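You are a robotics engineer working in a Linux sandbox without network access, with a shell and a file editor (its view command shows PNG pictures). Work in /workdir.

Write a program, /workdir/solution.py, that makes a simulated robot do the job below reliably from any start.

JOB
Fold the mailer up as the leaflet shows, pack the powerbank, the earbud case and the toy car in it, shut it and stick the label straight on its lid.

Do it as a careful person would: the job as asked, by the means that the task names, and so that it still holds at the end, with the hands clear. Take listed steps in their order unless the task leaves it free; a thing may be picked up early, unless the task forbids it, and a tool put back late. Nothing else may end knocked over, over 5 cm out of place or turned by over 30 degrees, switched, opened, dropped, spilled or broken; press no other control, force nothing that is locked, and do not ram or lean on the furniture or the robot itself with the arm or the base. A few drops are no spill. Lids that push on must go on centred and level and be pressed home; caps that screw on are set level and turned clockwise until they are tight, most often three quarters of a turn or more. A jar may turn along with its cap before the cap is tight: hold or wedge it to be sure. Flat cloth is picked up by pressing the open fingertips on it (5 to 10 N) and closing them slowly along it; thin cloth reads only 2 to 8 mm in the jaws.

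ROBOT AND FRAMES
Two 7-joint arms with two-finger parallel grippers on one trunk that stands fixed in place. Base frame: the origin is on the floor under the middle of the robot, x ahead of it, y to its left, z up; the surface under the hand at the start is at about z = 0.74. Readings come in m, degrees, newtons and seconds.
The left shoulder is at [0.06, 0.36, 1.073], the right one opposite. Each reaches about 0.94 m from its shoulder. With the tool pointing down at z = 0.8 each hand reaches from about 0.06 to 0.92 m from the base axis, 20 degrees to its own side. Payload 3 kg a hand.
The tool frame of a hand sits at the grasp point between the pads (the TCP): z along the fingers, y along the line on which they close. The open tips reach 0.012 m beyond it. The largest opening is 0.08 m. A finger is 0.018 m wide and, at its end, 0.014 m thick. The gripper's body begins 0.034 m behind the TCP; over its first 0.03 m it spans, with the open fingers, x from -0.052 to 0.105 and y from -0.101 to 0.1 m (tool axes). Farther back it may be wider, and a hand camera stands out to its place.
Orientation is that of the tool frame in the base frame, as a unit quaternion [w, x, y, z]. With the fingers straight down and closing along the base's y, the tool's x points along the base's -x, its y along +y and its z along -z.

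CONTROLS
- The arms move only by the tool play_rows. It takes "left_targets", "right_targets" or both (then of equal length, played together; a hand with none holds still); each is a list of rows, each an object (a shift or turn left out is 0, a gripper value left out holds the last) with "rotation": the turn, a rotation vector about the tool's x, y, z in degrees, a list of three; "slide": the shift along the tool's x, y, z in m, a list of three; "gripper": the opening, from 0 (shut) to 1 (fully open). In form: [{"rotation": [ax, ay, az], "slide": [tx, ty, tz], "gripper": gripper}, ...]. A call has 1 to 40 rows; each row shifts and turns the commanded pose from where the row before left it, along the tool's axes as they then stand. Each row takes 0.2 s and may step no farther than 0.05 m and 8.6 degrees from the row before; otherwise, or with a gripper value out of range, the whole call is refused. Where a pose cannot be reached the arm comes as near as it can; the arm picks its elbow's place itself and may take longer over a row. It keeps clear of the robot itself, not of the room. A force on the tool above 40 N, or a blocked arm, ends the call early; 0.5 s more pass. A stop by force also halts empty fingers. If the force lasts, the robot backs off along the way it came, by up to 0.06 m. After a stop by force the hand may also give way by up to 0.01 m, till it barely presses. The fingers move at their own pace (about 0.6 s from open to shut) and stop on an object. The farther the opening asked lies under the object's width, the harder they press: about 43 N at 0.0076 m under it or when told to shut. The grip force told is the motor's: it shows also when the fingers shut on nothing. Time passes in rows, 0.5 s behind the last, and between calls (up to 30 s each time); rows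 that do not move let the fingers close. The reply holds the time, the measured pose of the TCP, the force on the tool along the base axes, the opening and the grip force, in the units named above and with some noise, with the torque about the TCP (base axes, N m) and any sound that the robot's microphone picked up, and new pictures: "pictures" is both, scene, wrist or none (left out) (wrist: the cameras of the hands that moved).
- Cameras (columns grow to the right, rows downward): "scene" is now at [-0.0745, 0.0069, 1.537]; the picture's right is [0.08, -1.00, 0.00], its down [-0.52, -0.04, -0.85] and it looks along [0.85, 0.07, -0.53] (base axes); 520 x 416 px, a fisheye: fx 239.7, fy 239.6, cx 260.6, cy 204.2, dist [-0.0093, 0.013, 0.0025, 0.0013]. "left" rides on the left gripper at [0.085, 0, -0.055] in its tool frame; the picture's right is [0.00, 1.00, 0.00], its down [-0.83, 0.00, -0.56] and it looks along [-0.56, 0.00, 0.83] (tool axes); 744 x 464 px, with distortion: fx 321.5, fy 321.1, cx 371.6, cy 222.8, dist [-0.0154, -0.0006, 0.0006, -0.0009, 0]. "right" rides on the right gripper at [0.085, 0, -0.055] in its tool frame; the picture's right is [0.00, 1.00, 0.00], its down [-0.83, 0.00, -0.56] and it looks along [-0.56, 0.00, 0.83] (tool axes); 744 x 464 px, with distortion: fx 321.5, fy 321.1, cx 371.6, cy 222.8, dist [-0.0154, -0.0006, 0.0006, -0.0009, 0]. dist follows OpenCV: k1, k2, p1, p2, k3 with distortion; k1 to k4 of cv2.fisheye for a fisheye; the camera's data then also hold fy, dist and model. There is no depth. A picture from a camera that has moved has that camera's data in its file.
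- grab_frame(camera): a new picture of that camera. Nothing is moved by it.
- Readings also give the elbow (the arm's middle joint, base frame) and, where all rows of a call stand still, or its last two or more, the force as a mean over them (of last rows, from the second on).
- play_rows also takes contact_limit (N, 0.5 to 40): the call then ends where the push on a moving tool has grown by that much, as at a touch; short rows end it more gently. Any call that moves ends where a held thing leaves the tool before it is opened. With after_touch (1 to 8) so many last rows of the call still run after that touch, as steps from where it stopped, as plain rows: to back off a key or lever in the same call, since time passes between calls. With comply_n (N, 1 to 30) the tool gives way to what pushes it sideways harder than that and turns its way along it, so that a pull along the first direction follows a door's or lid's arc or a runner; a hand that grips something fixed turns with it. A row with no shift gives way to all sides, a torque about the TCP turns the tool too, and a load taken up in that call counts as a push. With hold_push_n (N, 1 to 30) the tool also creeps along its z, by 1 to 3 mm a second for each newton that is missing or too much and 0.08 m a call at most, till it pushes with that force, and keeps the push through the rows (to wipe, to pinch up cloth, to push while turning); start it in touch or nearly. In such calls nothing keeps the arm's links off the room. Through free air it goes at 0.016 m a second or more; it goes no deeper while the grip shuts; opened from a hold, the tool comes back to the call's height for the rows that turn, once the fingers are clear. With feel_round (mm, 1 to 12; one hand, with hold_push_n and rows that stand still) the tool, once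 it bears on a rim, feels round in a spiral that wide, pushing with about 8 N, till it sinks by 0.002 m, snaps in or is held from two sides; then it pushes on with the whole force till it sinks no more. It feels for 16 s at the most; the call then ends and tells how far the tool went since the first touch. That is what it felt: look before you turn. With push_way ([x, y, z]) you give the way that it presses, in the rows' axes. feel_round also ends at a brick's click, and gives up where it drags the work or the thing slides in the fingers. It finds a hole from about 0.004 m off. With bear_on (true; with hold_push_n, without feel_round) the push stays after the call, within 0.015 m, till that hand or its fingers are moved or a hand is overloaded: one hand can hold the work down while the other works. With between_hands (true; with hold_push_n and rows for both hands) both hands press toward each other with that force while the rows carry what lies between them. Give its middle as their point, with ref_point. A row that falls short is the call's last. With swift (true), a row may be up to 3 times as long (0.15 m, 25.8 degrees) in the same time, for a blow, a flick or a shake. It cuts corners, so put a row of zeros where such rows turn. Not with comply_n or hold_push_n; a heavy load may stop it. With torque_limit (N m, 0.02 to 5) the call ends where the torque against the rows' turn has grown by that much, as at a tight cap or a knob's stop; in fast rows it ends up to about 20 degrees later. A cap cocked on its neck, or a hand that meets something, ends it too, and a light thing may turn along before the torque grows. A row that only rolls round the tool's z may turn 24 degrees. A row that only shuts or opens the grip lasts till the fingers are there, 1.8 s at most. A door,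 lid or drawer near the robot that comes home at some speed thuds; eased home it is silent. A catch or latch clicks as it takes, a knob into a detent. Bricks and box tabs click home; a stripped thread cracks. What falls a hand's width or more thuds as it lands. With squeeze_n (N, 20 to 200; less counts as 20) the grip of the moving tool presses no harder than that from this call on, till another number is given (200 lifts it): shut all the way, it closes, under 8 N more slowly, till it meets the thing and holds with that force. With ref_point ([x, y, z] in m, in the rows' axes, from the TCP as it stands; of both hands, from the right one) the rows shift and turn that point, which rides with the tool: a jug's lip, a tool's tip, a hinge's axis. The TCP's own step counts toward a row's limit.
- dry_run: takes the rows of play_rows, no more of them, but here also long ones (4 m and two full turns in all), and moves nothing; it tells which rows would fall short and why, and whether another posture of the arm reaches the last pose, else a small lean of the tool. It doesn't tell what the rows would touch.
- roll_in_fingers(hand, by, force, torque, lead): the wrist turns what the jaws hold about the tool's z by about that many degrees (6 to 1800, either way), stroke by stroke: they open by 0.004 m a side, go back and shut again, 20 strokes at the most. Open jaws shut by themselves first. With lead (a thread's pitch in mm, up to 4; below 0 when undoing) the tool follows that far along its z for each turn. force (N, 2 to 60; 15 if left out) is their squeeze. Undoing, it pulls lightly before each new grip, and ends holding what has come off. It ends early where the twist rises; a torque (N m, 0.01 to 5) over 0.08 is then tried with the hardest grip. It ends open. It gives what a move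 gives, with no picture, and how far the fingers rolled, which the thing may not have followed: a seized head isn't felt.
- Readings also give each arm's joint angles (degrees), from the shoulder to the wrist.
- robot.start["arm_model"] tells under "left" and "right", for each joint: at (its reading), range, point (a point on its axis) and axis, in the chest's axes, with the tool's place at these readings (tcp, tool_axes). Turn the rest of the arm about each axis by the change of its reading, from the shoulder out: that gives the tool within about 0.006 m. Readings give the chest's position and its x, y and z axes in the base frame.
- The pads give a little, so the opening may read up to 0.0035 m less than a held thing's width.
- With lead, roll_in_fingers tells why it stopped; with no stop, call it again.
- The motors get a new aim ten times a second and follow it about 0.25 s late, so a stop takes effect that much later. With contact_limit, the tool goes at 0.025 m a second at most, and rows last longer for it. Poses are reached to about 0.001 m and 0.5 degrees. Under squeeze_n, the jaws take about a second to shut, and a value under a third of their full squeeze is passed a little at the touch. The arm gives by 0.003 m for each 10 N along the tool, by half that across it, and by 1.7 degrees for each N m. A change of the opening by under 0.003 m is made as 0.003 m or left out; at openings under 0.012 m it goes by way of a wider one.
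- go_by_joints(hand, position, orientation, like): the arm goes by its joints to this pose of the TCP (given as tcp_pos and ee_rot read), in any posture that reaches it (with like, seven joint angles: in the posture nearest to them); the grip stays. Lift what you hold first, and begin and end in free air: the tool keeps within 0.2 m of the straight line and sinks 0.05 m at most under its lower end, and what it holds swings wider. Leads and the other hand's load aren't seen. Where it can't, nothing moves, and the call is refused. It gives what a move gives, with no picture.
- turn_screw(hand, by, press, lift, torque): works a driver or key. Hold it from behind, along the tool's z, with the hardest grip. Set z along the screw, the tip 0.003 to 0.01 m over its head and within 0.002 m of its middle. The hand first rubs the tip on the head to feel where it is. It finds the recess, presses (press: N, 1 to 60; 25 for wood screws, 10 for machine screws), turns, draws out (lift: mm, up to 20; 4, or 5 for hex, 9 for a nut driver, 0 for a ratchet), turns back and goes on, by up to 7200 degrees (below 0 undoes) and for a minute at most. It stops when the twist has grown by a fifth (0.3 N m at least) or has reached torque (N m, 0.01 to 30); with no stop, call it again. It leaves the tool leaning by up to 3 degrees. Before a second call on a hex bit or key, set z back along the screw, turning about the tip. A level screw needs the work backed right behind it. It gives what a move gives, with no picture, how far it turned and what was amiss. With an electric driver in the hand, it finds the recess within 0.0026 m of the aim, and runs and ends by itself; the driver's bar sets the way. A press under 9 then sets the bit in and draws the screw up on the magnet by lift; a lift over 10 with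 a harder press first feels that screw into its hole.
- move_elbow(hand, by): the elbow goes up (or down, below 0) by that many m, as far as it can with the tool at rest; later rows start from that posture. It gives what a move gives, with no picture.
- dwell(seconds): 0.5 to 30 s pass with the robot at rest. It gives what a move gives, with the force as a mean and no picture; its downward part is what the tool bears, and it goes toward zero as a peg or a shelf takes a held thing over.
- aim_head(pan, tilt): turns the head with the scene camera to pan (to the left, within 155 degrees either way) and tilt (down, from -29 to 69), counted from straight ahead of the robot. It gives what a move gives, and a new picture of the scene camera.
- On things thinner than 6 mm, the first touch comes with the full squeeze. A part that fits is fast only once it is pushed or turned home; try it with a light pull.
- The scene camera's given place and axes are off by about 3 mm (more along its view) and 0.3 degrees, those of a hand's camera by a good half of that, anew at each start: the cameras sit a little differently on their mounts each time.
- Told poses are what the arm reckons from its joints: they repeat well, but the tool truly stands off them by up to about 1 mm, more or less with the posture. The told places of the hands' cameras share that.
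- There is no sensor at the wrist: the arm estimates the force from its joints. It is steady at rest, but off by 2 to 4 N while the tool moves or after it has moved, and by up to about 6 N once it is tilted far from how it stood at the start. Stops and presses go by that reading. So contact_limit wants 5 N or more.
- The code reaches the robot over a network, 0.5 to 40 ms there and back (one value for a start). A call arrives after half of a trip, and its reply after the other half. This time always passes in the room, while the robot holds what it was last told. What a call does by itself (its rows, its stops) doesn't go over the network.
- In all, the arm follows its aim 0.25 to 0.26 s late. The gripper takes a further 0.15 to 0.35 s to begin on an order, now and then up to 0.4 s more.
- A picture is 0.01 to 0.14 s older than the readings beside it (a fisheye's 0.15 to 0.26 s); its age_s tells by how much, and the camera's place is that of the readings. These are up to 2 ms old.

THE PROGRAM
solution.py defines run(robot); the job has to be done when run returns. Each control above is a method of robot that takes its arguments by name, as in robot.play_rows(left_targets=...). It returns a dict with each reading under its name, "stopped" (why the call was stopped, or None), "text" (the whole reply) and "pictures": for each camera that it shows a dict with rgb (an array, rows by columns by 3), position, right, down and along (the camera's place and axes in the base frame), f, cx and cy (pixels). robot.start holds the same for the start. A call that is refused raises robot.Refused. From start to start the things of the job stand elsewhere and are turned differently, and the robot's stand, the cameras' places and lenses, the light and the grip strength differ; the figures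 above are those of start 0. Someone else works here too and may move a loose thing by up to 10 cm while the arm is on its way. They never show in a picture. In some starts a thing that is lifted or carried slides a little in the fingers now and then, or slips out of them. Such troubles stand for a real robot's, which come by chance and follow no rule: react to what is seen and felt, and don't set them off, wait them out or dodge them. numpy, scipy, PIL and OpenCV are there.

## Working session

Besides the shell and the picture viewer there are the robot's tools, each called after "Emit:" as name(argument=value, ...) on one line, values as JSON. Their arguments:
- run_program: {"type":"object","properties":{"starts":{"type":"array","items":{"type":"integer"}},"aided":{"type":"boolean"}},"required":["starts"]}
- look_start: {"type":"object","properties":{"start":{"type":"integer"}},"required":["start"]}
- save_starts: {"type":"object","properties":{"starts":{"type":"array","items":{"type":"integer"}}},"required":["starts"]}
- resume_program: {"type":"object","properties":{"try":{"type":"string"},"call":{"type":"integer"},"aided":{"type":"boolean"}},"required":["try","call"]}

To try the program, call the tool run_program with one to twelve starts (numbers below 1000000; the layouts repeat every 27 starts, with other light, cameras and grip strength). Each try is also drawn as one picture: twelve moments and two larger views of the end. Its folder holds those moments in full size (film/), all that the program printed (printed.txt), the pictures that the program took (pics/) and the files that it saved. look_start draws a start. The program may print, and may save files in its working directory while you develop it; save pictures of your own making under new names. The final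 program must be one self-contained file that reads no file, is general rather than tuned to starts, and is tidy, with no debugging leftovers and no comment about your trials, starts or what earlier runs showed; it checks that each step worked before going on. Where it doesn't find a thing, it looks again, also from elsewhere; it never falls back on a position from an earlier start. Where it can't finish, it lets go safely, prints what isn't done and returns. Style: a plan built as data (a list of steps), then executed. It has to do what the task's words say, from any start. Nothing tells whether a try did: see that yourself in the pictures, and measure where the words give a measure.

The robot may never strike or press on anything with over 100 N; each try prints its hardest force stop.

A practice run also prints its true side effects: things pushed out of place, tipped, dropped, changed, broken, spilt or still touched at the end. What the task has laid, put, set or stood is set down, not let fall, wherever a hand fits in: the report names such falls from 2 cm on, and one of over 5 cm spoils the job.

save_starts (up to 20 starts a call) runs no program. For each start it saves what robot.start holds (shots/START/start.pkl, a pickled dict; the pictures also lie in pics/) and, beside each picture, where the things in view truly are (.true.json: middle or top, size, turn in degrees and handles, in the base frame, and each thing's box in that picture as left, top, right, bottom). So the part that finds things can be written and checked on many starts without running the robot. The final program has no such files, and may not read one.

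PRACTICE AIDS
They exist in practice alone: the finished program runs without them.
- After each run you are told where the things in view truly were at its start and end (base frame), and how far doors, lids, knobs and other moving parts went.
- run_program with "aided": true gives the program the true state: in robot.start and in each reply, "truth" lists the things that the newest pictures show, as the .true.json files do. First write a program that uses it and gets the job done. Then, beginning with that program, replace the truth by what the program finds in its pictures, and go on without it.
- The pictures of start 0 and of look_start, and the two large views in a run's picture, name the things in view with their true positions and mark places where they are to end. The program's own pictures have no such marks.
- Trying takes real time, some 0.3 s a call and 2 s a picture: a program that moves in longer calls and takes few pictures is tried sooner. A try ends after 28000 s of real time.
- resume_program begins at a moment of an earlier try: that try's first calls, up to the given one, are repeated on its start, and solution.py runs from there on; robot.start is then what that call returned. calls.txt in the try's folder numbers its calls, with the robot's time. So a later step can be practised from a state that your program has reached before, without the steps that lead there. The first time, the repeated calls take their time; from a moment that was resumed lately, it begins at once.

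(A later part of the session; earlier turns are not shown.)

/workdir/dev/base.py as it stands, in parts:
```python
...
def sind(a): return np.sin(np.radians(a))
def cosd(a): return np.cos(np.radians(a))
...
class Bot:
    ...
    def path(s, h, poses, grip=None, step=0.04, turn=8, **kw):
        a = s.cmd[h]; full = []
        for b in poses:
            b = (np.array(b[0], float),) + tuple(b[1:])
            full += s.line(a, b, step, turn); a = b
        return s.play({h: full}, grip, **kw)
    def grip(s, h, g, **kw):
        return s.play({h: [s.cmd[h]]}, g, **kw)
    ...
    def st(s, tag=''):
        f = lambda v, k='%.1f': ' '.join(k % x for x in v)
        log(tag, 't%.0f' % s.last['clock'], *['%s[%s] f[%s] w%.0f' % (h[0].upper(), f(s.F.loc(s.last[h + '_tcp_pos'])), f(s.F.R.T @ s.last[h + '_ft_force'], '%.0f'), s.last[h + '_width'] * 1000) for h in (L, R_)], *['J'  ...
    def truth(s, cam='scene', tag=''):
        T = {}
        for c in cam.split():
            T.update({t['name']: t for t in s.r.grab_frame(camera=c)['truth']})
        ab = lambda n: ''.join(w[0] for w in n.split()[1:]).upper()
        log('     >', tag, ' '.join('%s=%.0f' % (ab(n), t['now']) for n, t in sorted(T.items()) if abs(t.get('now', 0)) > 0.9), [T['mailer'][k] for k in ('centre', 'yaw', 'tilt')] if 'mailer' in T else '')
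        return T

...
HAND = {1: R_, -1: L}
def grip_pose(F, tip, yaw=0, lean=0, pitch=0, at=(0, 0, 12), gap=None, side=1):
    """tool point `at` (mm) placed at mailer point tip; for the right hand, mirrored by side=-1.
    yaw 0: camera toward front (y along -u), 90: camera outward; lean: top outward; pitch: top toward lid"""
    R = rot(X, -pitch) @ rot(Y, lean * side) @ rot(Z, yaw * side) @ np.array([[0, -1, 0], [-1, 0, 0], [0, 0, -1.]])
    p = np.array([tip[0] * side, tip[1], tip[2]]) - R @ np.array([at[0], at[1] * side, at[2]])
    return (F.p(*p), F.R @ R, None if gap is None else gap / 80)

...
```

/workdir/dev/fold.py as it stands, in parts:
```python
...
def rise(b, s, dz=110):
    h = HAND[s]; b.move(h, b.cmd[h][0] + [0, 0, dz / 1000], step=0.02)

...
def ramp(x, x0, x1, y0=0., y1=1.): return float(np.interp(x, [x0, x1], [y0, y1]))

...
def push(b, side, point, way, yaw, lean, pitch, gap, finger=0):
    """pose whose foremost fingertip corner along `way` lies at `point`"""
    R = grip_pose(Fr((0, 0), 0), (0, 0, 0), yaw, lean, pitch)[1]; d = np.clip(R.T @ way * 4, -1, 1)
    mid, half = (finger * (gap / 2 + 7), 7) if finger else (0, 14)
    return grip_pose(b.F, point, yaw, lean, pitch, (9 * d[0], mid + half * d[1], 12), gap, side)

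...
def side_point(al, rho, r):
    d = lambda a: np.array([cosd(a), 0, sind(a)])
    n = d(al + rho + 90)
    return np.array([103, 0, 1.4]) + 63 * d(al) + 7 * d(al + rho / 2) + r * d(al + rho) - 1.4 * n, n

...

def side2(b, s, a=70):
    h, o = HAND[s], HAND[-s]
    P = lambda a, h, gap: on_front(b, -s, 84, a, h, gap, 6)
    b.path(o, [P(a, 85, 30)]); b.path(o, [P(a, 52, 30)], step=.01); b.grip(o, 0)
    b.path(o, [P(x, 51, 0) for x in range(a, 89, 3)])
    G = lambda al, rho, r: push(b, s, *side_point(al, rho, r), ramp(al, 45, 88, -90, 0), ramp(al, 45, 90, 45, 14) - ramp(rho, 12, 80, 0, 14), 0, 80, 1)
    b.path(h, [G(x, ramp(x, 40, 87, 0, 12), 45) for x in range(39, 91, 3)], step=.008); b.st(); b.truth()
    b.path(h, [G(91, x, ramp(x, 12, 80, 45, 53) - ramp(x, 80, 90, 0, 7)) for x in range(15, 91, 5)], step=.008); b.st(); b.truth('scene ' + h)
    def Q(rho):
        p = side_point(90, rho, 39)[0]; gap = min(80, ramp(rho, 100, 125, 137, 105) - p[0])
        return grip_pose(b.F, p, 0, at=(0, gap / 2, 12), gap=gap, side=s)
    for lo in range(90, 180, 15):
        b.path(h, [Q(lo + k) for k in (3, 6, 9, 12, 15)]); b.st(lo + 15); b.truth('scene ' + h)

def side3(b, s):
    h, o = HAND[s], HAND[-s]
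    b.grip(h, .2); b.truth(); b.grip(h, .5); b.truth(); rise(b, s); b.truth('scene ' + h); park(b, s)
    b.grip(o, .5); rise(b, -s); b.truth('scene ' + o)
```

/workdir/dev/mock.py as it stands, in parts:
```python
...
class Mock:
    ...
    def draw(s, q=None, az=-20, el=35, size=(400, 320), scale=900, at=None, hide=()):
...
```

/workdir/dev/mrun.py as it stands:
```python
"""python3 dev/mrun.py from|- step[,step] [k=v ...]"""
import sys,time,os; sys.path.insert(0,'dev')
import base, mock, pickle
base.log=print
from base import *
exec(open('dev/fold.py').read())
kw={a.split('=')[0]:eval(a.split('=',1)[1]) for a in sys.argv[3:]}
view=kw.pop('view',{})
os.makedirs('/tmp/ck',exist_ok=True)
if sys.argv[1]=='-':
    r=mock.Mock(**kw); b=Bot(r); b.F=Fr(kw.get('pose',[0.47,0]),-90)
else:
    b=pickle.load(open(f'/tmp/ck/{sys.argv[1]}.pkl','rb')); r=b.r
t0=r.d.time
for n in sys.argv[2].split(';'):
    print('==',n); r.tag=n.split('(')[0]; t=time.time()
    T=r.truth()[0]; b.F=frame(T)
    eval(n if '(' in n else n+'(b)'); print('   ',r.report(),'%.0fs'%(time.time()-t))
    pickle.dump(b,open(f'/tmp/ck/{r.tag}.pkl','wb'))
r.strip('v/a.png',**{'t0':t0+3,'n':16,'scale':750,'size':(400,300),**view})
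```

```bash
cd /workdir
grep -n "" runs/028_start25/calls.txt | sed -n 160,172p
python3 - <<'E'
s=open('dev/fold.py').read()
i=s.index('def side2'); j=s.index("    G = lambda al, rho, r: push(b, s, *side_point(al, rho, r), ramp(al, 45, 88, -90, 0), ramp(al, 45, 90, 45, 14) - ramp")
s=s[:i]+'''def draw(b, s, r=65.5):
    h = HAND[s]
    def D(t, up=0):
        back, front = 59 + r * cosd(t), 59 + r * cosd(max(t, 102))
        return grip_pose(b.F, (110, (back - front) / 2, 1.4 + r * sind(t) + up), -90, 72, 0, (-9, 0, 2), np.clip(back + front - 28, 0, 80), s)
    b.path(h, [grip_pose(b.F, (170, -60, 130), 0, 10, side=s), D(88, 50), D(88, 15)]); b.path(h, [D(88, 5)], step=.004)
    b.path(h, [D(t) for t in range(90, 127, 2)], step=.002); b.st(); b.truth()
    b.path(h, [D(126, -5)], step=.001); b.st(); b.truth()

def side2(b, s, a=70):
    h, o = HAND[s], HAND[-s]
'''+s[j:]
s=s.replace("b.grip(o, .5); rise(b, -s); b.truth('scene ' + o)","rise(b, -s, 40); b.truth('scene ' + o)")
open('dev/fold.py','w').write(s)
E
python3 dev/mrun.py side1 "draw(b,-1);side2(b,1);side3(b,1)" "view=dict(el=20,az=-50,scale=1000,at=(0,0,70),hide=['front wall'])" 2>&1 | cut -c1-400;  dev/mk "draw(b,-1);side2(b,1);side3(b,1)"
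```

```text
160:160 274.5 s grab_frame
161:161 276.5 s play_rows
162:162 277.6 s play_rows
163:163 278.6 s play_rows
164:164 278.6 s grab_frame
165:165 278.6 s grab_frame
166:166 279.8 s play_rows
167:167 281.1 s play_rows
168:168 282.2 s play_rows
169:169 284.1 s play_rows
170:170 288.6 s play_rows
171:171 288.6 s grab_frame
172:172 292.3 s play_rows
== draw(b,-1)
 t277 L[-109.3 0.4 64.5] f[-0 2 4] w13 R[212.1 -46.7 70.0] f[0 0 0] w80
     >  BW=65 FW=89 LBE=81 LFE=80 RBE=82 RFE=86 ROW=40 [[0.4222, 0.1102, 0.7414], -91.4, 0]
 t279 L[-109.5 0.7 61.7] f[0 3 13] w12 R[212.1 -46.7 70.0] f[0 0 0] w80
     >  BW=63 FW=92 LBE=81 LFE=78 RBE=82 RFE=89 ROW=41 [[0.4206, 0.1101, 0.7419], -90.9, 0]
    L.body|left lid wing:2.4 L.tip|left back ear:5.9 L.tip|left front ear:12.4 peak {'l': 14, 'r': 0}
    {'lim': (0, 'lJ4=174@267.0'), 'arm': (0.156, 'block-cam@265.4'), 'err': (0, 'r@278.6')} gap 1000  1s
== side2(b,1)
 t283 L[-109.7 2.5 60.4] f[-0 1 8] w13 R[149.9 0.1 114.4] f[1 0 1] w80
     >  BW=62 FW=92 LBE=80 LFE=75 LOW=1 RBE=89 RFE=90 RIW=6 ROW=89 RWT=6 [[0.4174, 0.1098, 0.7437], -92.1, 1]
 t287 L[-109.6 2.4 59.6] f[-0 0 4] w13 R[97.4 0.0 82.6] f[0 0 2] w80
     >  BW=62 FW=92 LBE=78 LFE=71 RBE=95 RFE=90 RIW=28 ROW=89 RWT=61 [[0.4173, 0.11, 0.7414], -92.2, 0]
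105 t288 L[-109.6 2.2 59.4] f[-0 -1 4] w13 R[95.0 0.0 73.1] f[0 0 4] w71
     >  BW=62 FW=91 LBE=78 LFE=70 RBE=93 RFE=90 RIW=46 ROW=88 RWT=58 [[0.4173, 0.11, 0.7414], -92.2, 0]
120 t290 L[-109.6 2.2 59.4] f[-0 -1 4] w13 R[86.8 0.0 62.8] f[-0 0 4] w49
     >  BW=63 FW=91 LBE=78 LFE=70 RBE=90 RFE=90 RIW=63 ROW=87 RWT=57 [[0.4174, 0.1099, 0.7414], -92.2, 0]
135 t291 L[-109.6 2.2 59.4] f[-0 -1 3] w13 R[87.5 0.0 55.0] f[5 0 7] w38
     >  BW=63 FW=90 LBE=77 LFE=69 RBE=91 RFE=90 RIW=83 ROW=89 RWT=50 [[0.4175, 0.1096, 0.7414], -92.2, 0]
150 t293 L[-109.5 2.2 59.3] f[-0 -1 3] w13 R[90.7 -0.0 47.7] f[2 -0 8] w30
     >  BW=63 FW=89 LBE=77 LFE=69 RBE=90 RFE=90 RIW=102 ROW=89 RWT=45 [[0.4175, 0.1101, 0.7414], -92.1, 0]
165 t294 L[-109.6 2.5 59.5] f[-0 0 4] w13 R[95.3 -0.0 42.7] f[2 -0 8] w22
     >  BW=63 FW=88 LBE=77 LFE=68 RBE=89 RFE=90 RIW=115 ROW=89 RWT=46 [[0.4177, 0.1096, 0.7414], -92.2, 0]
180 t296 L[-109.5 2.3 59.3] f[-0 -1 4] w13 R[99.6 0.1 38.9] f[5 1 6] w12
     >  BW=64 FW=88 LBE=76 LFE=68 RBE=90 RFE=90 RIW=125 ROW=89 RWT=50 [[0.4177, 0.1095, 0.7414], -92.1, 0]
    L.tip|left front ear:11.6 L.tip|left back ear:2.7 L.body|left lid wing:0.2 R.tip|right inner wall:10.6 R.tip|right outer wall:13.0 peak {'l': 14, 'r': 16}
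    {'lim': (21, 'rJ4=153@279.2'), 'arm': (0.104, 'cam-body@290.0'), 'err': (0, 'r@295.6')} gap 100 L.body-R.body@286.4 3s
== side3(b,1)
     >  BW=64 FW=88 LBE=75 LFE=66 RBE=89 RFE=90 RIW=121 ROW=89 RWT=48 [[0.4177, 0.1081, 0.7414], -92.2, 0]
     >  BW=64 FW=87 LBE=74 LFE=65 RBE=89 RFE=90 RIW=109 ROW=88 RWT=44 [[0.4176, 0.1061, 0.7414], -92.2, 0]
     >  BW=64 FW=74 LBE=81 LFE=84 LIW=2 LOW=3 LWT=2 RBE=88 RFE=88 RIW=88 ROW=86 RWT=39 [[0.4135, 0.0804, 0.8084], -90.7, 19]
     >  BW=70 FW=74 LBE=82 LFE=85 RBE=81 RFE=85 RIW=64 ROW=44 RWT=28 [[-0.8995, -0.0403, -11.3032], -103.9, 31]
    L.tip|left front ear:2.2 R.tip|right outer wall:3.6 R.tip|right inner wall:7.3 L.tip|left back ear:3.2 peak {'l': 5, 'r': 9}
    {'lim': (15, 'rJ4=159@300.8'), 'arm': (0.113, 'cam-body@298.0'), 'err': (0, 'r@302.0')} gap 100 L.body-R.body@296.0 1s
```

```bash
cd /workdir && ls && ls dev runs && cat dev/base.py
```

```text
dev
last
pics
runs
shots
solution.py
start0
v
dev:
arm.py
base.py
e1.py
e2.py
e3.py
e4.py
e5.py
fold.py
k1.py
lay.py
lay2.py
m1.py
mk
mock.py
mrun.py
vis.py

runs:
003_start0
004_start2
005_start2
006_start2
007_start2
008_start2
009_start2
010_start2
011_start2
012_start2
013_start2
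014_start5
015_start5
016_start5
017_start5
018_start25
019_start25
020_start25
021_start25
022_start25
023_start25
024_start25
025_start25
026_start25
027_start25
028_start25
import numpy as np
import cv2
np.set_printoptions(suppress=True, linewidth=200)
import pickle
from scipy.spatial.transform import Rotation as Rot

def log(*a):
    with open('log.txt', 'a') as f: print(*a, file=f)

def unit(v):
    v = np.asarray(v, float)
    return v / np.linalg.norm(v)

def quat_to_mat(q):
    return Rot.from_quat([q[1], q[2], q[3], q[0]]).as_matrix()

def mat_to_quat(R):
    x, y, z, w = Rot.from_matrix(R).as_quat()
    return [float(w), float(x), float(y), float(z)]

def rot(axis, deg):
    return Rot.from_rotvec(unit(axis) * np.radians(deg)).as_matrix()

def sind(a): return np.sin(np.radians(a))
def cosd(a): return np.cos(np.radians(a))
X, Y, Z = np.eye(3)
DOWN = np.diag([-1.0, 1.0, -1.0])
L, R_ = 'left', 'right'

def extra(r):
    skip = ('stops so far', 'clock', 'left_tcp', 'left_ee', 'left_ft', 'left_w', 'left_g', 'left_j', 'left_el', 'left joints', 'right_tcp', 'right_ee', 'right_ft', 'right_w', 'right_g', 'right_j', 'right_el', 'right joints', 'chest', 'head pan', 'left_mean', 'right_mean', 'left_still', 'right_still')
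    return [l[:260] for l in r['text'].split('\n') if not l.startswith(skip)]

class Abort(Exception): pass
class Bot:
    soft = False
    def __init__(s, robot):
        s.r = robot
        s.last = robot.start
        if 'left_tcp_pos' not in s.last: s.last = robot.dwell(seconds=0.5)
        s.cmd = {h: s.pose(h) for h in ('left', 'right')}
        s.F = None
    def pose(s, h):
        return np.array(s.last[h + '_tcp_pos'], float), quat_to_mat(s.last[h + '_ee_rot'])
    def rows(s, start, poses, grip=None):
        out = []
        p, R = start
        for pz in poses:
            q, S = pz[:2]
            row = {'slide': (R.T @ (q - p)).tolist(), 'rotation': Rot.from_matrix(R.T @ S).as_rotvec(degrees=True).tolist()}
            if grip is not None: row['gripper'] = grip
            if len(pz) > 2 and pz[2] is not None: row['gripper'] = float(np.clip(pz[2], 0, 1))
            out.append(row)
            p, R = q, S
        return out
    def line(s, a, b, step=0.04, turn=8):
        rv = Rot.from_matrix(a[1].T @ b[1]).as_rotvec()
        n = max(1, int(np.ceil(max(np.linalg.norm(b[0] - a[0]) / step, np.degrees(np.linalg.norm(rv)) / turn))))
        return [(a[0] + (b[0] - a[0]) * k / n, a[1] @ Rot.from_rotvec(rv * k / n).as_matrix()) + tuple(b[2:]) for k in range(1, n + 1)]
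    def play(s, paths, grip=None, **kw):
        n = len(next(iter(paths.values())))
        for i in range(0, n, 40):
            args = {h + '_targets': s.rows(s.cmd[h], P[i:i + 40], grip) for h, P in paths.items()}
            s.last = s.r.play_rows(**args, **kw)
            e = extra(s.last)
            if e: log('  !', [l for l in e if 'as much as was asked' not in l] or 'touch')
            if any('out of reach' in l for l in e) and not s.soft: s.st('ABORT'); raise Abort
            bad = s.last['stopped'] or any('short' in l or 'reach' in l for l in e) or 'hold_push_n' in kw
            for h, P in paths.items():
                s.cmd[h] = s.pose(h) if bad else P[i:i + 40][-1][:2]
            if s.last['stopped']: s.cmd = {h: s.pose(h) for h in s.cmd}
            if bad and 'hold_push_n' not in kw: break
        return s.last
    def move(s, h, p, R=None, grip=None, step=0.04, turn=8, **kw):
        a = s.cmd[h]
        b = (np.array(p, float), a[1] if R is None else R)
        return s.play({h: s.line(a, b, step, turn)}, grip, **kw)
    def path(s, h, poses, grip=None, step=0.04, turn=8, **kw):
        a = s.cmd[h]; full = []
        for b in poses:
            b = (np.array(b[0], float),) + tuple(b[1:])
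            full += s.line(a, b, step, turn); a = b
        return s.play({h: full}, grip, **kw)
    def grip(s, h, g, **kw):
        return s.play({h: [s.cmd[h]]}, g, **kw)
    def joints(s, h, p, R, like=None):
        s.last = s.r.go_by_joints(hand=h, position=[float(x) for x in p], orientation=mat_to_quat(R), **({'like': like} if like else {}))
        e = extra(s.last)
        if e: log('  !', e)
        s.cmd[h] = (np.array(p), R)
    def press(s, h, n=12, **kw):
        s.play({h: [s.cmd[h]] * 4}, hold_push_n=n, bear_on=True, **kw)
    def st(s, tag=''):
        f = lambda v, k='%.1f': ' '.join(k % x for x in v)
        log(tag, 't%.0f' % s.last['clock'], *['%s[%s] f[%s] w%.0f' % (h[0].upper(), f(s.F.loc(s.last[h + '_tcp_pos'])), f(s.F.R.T @ s.last[h + '_ft_force'], '%.0f'), s.last[h + '_width'] * 1000) for h in (L, R_)], *['J' + h[0] + '[' + f(s.last[h + '_joint angles'], '%.0f') + ']' for h in (L, R_) if len(s.last[h + '_joint angles'])])
    def truth(s, cam='scene', tag=''):
        T = {}
        for c in cam.split():
            T.update({t['name']: t for t in s.r.grab_frame(camera=c)['truth']})
        ab = lambda n: ''.join(w[0] for w in n.split()[1:]).upper()
        log('     >', tag, ' '.join('%s=%.0f' % (ab(n), t['now']) for n, t in sorted(T.items()) if abs(t.get('now', 0)) > 0.9), [T['mailer'][k] for k in ('centre', 'yaw', 'tilt')] if 'mailer' in T else '')
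        return T

class Fr:
    def __init__(s, c, yaw, z=0.74):
        s.o = np.array([c[0], c[1], z]); s.R = rot(Z, yaw)
    def p(s, u, v, w): return s.o + s.R @ np.array([u, v, w]) / 1000
    def loc(s, p): return (s.R.T @ (np.array(p) - s.o) * 1000).round(1)
    def tool(s, z, x):
        z = unit(z); x = np.array(x, float); x = unit(x - z * (x @ z))
        return s.R @ np.stack([x, np.cross(z, x), z], 1)

HAND = {1: R_, -1: L}
def grip_pose(F, tip, yaw=0, lean=0, pitch=0, at=(0, 0, 12), gap=None, side=1):
    """tool point `at` (mm) placed at mailer point tip; for the right hand, mirrored by side=-1.
    yaw 0: camera toward front (y along -u), 90: camera outward; lean: top outward; pitch: top toward lid"""
    R = rot(X, -pitch) @ rot(Y, lean * side) @ rot(Z, yaw * side) @ np.array([[0, -1, 0], [-1, 0, 0], [0, 0, -1.]])
    p = np.array([tip[0] * side, tip[1], tip[2]]) - R @ np.array([at[0], at[1] * side, at[2]])
    return (F.p(*p), F.R @ R, None if gap is None else gap / 80)

def frame(t):
    F = Fr(t['centre'], t['yaw']); return Fr(F.p(0, -59 * (1 - cosd(t['tilt'])), 0), t['yaw'])
```

```bash
cd /workdir && cat dev/fold.py && cat dev/mk && cat last
```

```text
def hold(b, s, u, v, yaw=90, lean=0, pitch=0, gap=80, n=26, w=2.8, above=100):
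    G = lambda w: grip_pose(b.F, (u, v, w), yaw, lean, pitch, (9 if lean else -9 if pitch else 0, 0, 12), gap, s)
    h = HAND[s]
    b.path(h, [G(w + above), G(w + 20)]); b.path(h, [G(w + 4)], step=0.008)
    b.path(h, [G(w - n * 0.32)], step=0.0012); b.st('hold')

def rise(b, s, dz=110):
    h = HAND[s]; b.move(h, b.cmd[h][0] + [0, 0, dz / 1000], step=0.02)

def park(b, *sides, yaw=45):
    for s in sides:
        h = HAND[s]; p, R = b.cmd[h]; w = max(b.F.loc(p)[2], 150)
        b.path(h, [(b.F.p(*b.F.loc(p)[:2], w), R), grip_pose(b.F, (270, -20, w), yaw, side=s)])

def touch(b, h, G, w0=4, w1=-3):
    b.path(h, [G(w0)], step=0.01)
    b.path(h, [G(w1)], step=0.001, contact_limit=6)
    dw = (b.pose(h)[0][2] - G(0)[0][2]) * 1000; b.st('touch %.1f' % dw)
    return dw

def front1(b):
    park(b, 1, -1)
    hold(b, -1, 74, 84, lean=14)
    G = lambda v, w: grip_pose(b.F, (-25, v, w), -8, 0, 0, (-9, 47, 12), 80)
    b.path(R_, [G(-130, 100), G(-130, -6)])
    b.path(R_, [G(-120, -6)] + [G(-59 - 61 * cosd(a), 63 * sind(a) - 6 - max(0, a - 40) * .1) for a in range(3, 70, 3)], step=0.004); b.st(); b.truth()
    b.path(R_, [G(-59 - 63 * cosd(a), 63 * sind(a) - 12) for a in range(60, 20, -10)] + [G(-128, 12)], step=0.01); b.truth()

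def front2(b, peak=143):
    rise(b, -1, 25)
    hold(b, -1, 50, 200, above=20, lean=8)
    G = lambda v, w: grip_pose(b.F, (-25, v, w), -8, 0, 0, (-9, 47, 12), 80)
    arc = lambda a, r=54: G(-59 - r * cosd(a) - 1.4 * sind(a), 1.4 + r * sind(a) - 1.4 * cosd(a))
    b.path(R_, [G(-59 - 62 * cosd(a), 63 * sind(a) - 8) for a in range(22, 91, 5)] + [arc(a, 55 - (a - 90) * .1) for a in [*range(95, 126, 5), *range(127, peak + 1, 2)]], step=0.006); b.st(); b.truth()
    b.path(R_, [arc(a, 52) for a in range(peak, 50, -10)], step=0.01); b.truth()
    park(b, 1); rise(b, -1, 60)

def about(F, pose, point, axis, deg):
    S = F.R @ rot(axis, deg) @ F.R.T; o = F.p(*point)
    return (o + S @ (pose[0] - o), S @ pose[1]) + tuple(pose[2:])

def on_front(b, s, u, a, h, gap, lean=0, yaw=90):
    return grip_pose(b.F, (u, -59 - h * cosd(a), 1.4 + h * sind(a)), yaw, lean, a - 90, (0, 0, 0), gap, s)

def back0(b, a=71, swing=64):
    hold(b, -1, 86, 159, n=18)
    P = lambda h, gap: on_front(b, 1, 85, a, h, gap, 6)
    b.path(R_, [P(130, 40), P(85, 40)]); b.path(R_, [P(52, 40)], step=.01); b.grip(R_, 0); b.st('pinch')
    S = lambda f: about(b.F, P(52, 0), (0, 59, 1.4), X, -f)
    b.path(R_, [S(f) for f in range(2, swing + 1, 2)]); b.st(); b.truth()
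    b.path(R_, [S(f) for f in range(swing - 3, -1, -3)]); b.st(); b.truth()
    h = b.cmd[L]; b.path(L, [about(b.F, h, (0, 59, 1.4), X, f) for f in range(1, 24, 2)], step=.005); rise(b, -1, 80); b.truth()
    b.path(R_, [S(f) for f in range(2, 19, 2)]);
    b.grip(R_, .5); b.path(R_, [about(b.F, P(100, 40), (0, 59, 1.4), X, -18)]); b.truth()

def hook(b, th, bend=10, off=0, out=0, r=137):
    n = th + bend
    d = 11.7 * max(cosd(n), 0) + 15.3 * max(-cosd(n), 0) + 14 * abs(sind(n)) + 1.4 + off
    return grip_pose(b.F, (87 + out, 59 + 63 * cosd(th) + r * cosd(n) + d * sind(n), 1.4 + 63 * sind(th) + r * sind(n) - d * cosd(n)), -90, 50, 0, (0, 0, -3), 0, -1)

def back1(b, rest=19):
    b.path(L, [grip_pose(b.F, (200, 150, 190), 0, 0, side=-1), grip_pose(b.F, (180, 230, 170), -90, 40, gap=0, side=-1)])
    G = lambda w: grip_pose(b.F, (40, -24, w), 0, 0, 0, gap=80)
    b.path(R_, [G(150)]); b.path(R_, [G(10)], step=.008)
    hold(b, 1, 40, -32, 0, n=18, above=20)
    b.path(L, [hook(b, rest, 0, 12, 40), hook(b, rest, 0, 12)], step=.015); b.st(); b.truth()
    b.path(L, [hook(b, a) for a in range(rest - 8, 92, 3)], step=.012); b.st(); b.truth()
    b.path(L, [hook(b, a) for a in range(87, 25, -5)], step=.02); b.st(); b.truth()

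def back2(b, peak=137):
    rise(b, 1, 80); hold(b, 1, 215, 0, gap=74, n=22, above=80)
    b.path(L, [hook(b, a) for a in range(30, 121, 3)], step=.012); b.st(); b.truth()
    b.path(L, [hook(b, a) for a in range(123, peak + 1, 2)], step=.012); b.st(); b.truth('scene right')
    b.path(L, [hook(b, a) for a in range(peak - 4, 48, -5)], step=.02); b.st(); b.truth('scene right')

def back3(b):
    b.path(L, [hook(b, 48, out=90)]); b.path(L, [grip_pose(b.F, (260, 60, 180), 0, 0, side=-1)]); rise(b, 1, 100)

def ramp(x, x0, x1, y0=0., y1=1.): return float(np.interp(x, [x0, x1], [y0, y1]))

def ear_point(t, a, e, s=43, h=17):
    """t=-1 front, +1 back: point of the ear's outer face and the way that it is pushed"""
    up, inw = np.array([0, t * cosd(a), sind(a)]), np.array([0, -t * sind(a), cosd(a)])
    n = -sind(e) * X + cosd(e) * inw
    return np.array([100, 59 * t, 1.4]) + h * up + s * (cosd(e) * X + sind(e) * inw) - 1.4 * n, n

def push(b, side, point, way, yaw, lean, pitch, gap, finger=0):
    """pose whose foremost fingertip corner along `way` lies at `point`"""
    R = grip_pose(Fr((0, 0), 0), (0, 0, 0), yaw, lean, pitch)[1]; d = np.clip(R.T @ way * 4, -1, 1)
    mid, half = (finger * (gap / 2 + 7), 7) if finger else (0, 14)
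    return grip_pose(b.F, point, yaw, lean, pitch, (9 * d[0], mid + half * d[1], 12), gap, side)

def ears(b, s, end=146, aw=(70, 67)):
    h = HAND[s]
    hold(b, -s, 190, 0, gap=74, n=22)
    def G(e, up=0, out=0, load=1):
        p, n = ear_point(1, aw[1] + load * 7 * cosd(e), e)
        return push(b, s, p + Z * up + X * out, n, ramp(e, 35, 125, 90, 0), ramp(e, 30, 100, 22, 6), ramp(e, 0, 90, 20, 0), 80, -1)
    b.path(h, [G(0, 90, 40), G(-15, 5, 40)]); b.path(h, [G(-15)], step=.015)
    b.path(h, [G(e) for e in range(-10, 91, 5)], step=.008)
    b.path(h, [G(e) for e in range(96, end + 1, 5)], step=.008); b.st(); b.truth('scene ' + h)
    H = lambda e, up=0: push(b, s, ear_point(1, aw[1], e)[0] + Z * up, ear_point(1, aw[1], e)[1], 0, 6, 0, 80, -1)
    b.path(h, [H(e, (end - e) * .3) for e in range(end - 10, 110, -10)] + [H(110, 90)], step=.008); b.truth('scene ' + h)
    def G(e, up=0, load=1):
        p, n = ear_point(-1, aw[0] + load * 9 * cosd(e), e)
        return push(b, s, p + Z * up, n, 0, 20, ramp(e, 30, 90, -10, 0), 0)
    b.path(h, [G(-40, 90), G(-40, 55)]); b.path(h, [G(-40), G(-20)], step=.015)
    b.path(h, [G(e) for e in range(-15, 91, 5)], step=.008)
    b.path(h, [G(e) for e in range(96, end + 1, 5)], step=.008); b.st(); b.truth('scene ' + h)
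    b.path(h, [G(e, load=0) for e in range(end - 10, 54, -10)] + [G(55, 90)], step=.015); b.truth()
    park(b, s); rise(b, -s); b.truth()

def shift(b, x, y, a=71, s=1):
    h = HAND[s]
    P = lambda h, gap: on_front(b, s, 30, a, h, gap)
    b.path(h, [P(130, 40), P(85, 40)]); b.path(h, [P(54, 40)], step=.01); b.grip(h, 0)
    b.F = Fr((x, y), -90); b.path(h, [P(54.5, 0)], step=.01); b.grip(h, .5); b.path(h, [P(110, 40)]); park(b, s); b.truth()

def side_point(al, rho, r):
    d = lambda a: np.array([cosd(a), 0, sind(a)])
    n = d(al + rho + 90)
    return np.array([103, 0, 1.4]) + 63 * d(al) + 7 * d(al + rho / 2) + r * d(al + rho) - 1.4 * n, n

def side1(b, s, a=70):
    h, o = HAND[s], HAND[-s]
    P = lambda a, h, gap: on_front(b, -s, 24, a, h, gap)
    H = lambda al, rho=0, out=0: grip_pose(b.F, side_point(al, rho, 61)[0] + out * X, -90, 45, 0, (9, 47, -5), 80, s)
    b.path(h, [grip_pose(b.F, (270, -30, 130), 0, 10, side=s), H(45, 0, 70), H(14, 0, 28)])
    b.path(o, [P(a, 130, 30), P(a, 85, 30)]); b.path(o, [P(a, 52, 30)], step=.01); b.grip(o, 0)
    b.path(o, [P(x, 52, 0) for x in range(a, 89, 3)] + [about(b.F, P(88, 52, 0), (-103 * s, 0, 1.4), Y, -s * f) for f in range(0, 10, 2)]); b.st(); b.truth()
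    b.path(h, [H(14)], step=.01)
    b.path(o, [about(b.F, P(88, 51, 0), (-103 * s, 0, 1.4), Y, -s * f) for f in range(7, -1, -1)]); b.st(); b.truth()
    G = lambda al, rho, r: push(b, s, *side_point(al, rho, r), ramp(al, 45, 88, -90, 0), ramp(al, 45, 90, 45, 14), 0, 80, 1)
    b.path(h, [H(x, ramp(x, 13, 30, 0, 12)) for x in range(14, 36, 3)] + [G(x, 12, 45) for x in range(39, 88, 3)], step=.008); b.st(); b.truth('scene ' + h)
    b.path(h, [G(x, ramp(x, 40, 87, 0, 12), 45) for x in range(84, 35, -4)], step=.012); b.st(); b.truth()
    b.path(o, [P(x, 52, 0) for x in range(88, a - 1, -3)]); b.grip(o, 30 / 80); b.path(o, [P(a, 85, 30)]); b.truth()

def draw(b, s, r=65.5):
    h = HAND[s]
    def D(t, up=0):
        back, front = 59 + r * cosd(t), 59 + r * cosd(max(t, 102))
        return grip_pose(b.F, (110, (back - front) / 2, 1.4 + r * sind(t) + up), -90, 72, 0, (-9, 0, 2), np.clip(back + front - 28, 0, 80), s)
    b.path(h, [grip_pose(b.F, (170, -60, 130), 0, 10, side=s), D(88, 50), D(88, 15)]); b.path(h, [D(88, 5)], step=.004)
    b.path(h, [D(t) for t in range(90, 127, 2)], step=.002); b.st(); b.truth()
    b.path(h, [D(126, -5)], step=.001); b.st(); b.truth()

def side2(b, s, a=70):
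    h, o = HAND[s], HAND[-s]
    G = lambda al, rho, r: push(b, s, *side_point(al, rho, r), ramp(al, 45, 88, -90, 0), ramp(al, 45, 90, 45, 14) - ramp(rho, 12, 80, 0, 14), 0, 80, 1)
    b.path(h, [G(x, ramp(x, 40, 87, 0, 12), 45) for x in range(39, 91, 3)], step=.008); b.st(); b.truth()
    b.path(h, [G(91, x, ramp(x, 12, 80, 45, 53) - ramp(x, 80, 90, 0, 7)) for x in range(15, 91, 5)], step=.008); b.st(); b.truth('scene ' + h)
    def Q(rho):
        p = side_point(90, rho, 39)[0]; gap = min(80, ramp(rho, 100, 125, 137, 105) - p[0])
        return grip_pose(b.F, p, 0, at=(0, gap / 2, 12), gap=gap, side=s)
    for lo in range(90, 180, 15):
        b.path(h, [Q(lo + k) for k in (3, 6, 9, 12, 15)]); b.st(lo + 15); b.truth('scene ' + h)

def side3(b, s):
    h, o = HAND[s], HAND[-s]
    b.grip(h, .2); b.truth(); b.grip(h, .5); b.truth(); rise(b, s); b.truth('scene ' + h); park(b, s)
    rise(b, -s, 40); b.truth('scene ' + o)
#!/bin/bash
# dev/mk "step;step"  -> solution.py for an aided real run
cd /workdir; cat dev/base.py dev/fold.py > solution.py
cat >> solution.py <<X

def run(robot):
    b = Bot(robot)
    for n in """$1""".split(';'):
        log('==', n)
        T = b.truth(); b.F = frame(T['mailer'])
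        try: eval(n if '(' in n else n + '(b)')
        except Abort: log(b.last['left_joint angles'], b.last['right_joint angles']); return
X
#!/bin/bash
d=$(ls -d /workdir/runs/* | tail -1); echo $d; date; cat $d/log.txt $d/printed.txt 2>/dev/null| cut -c1-${1:-300}
```

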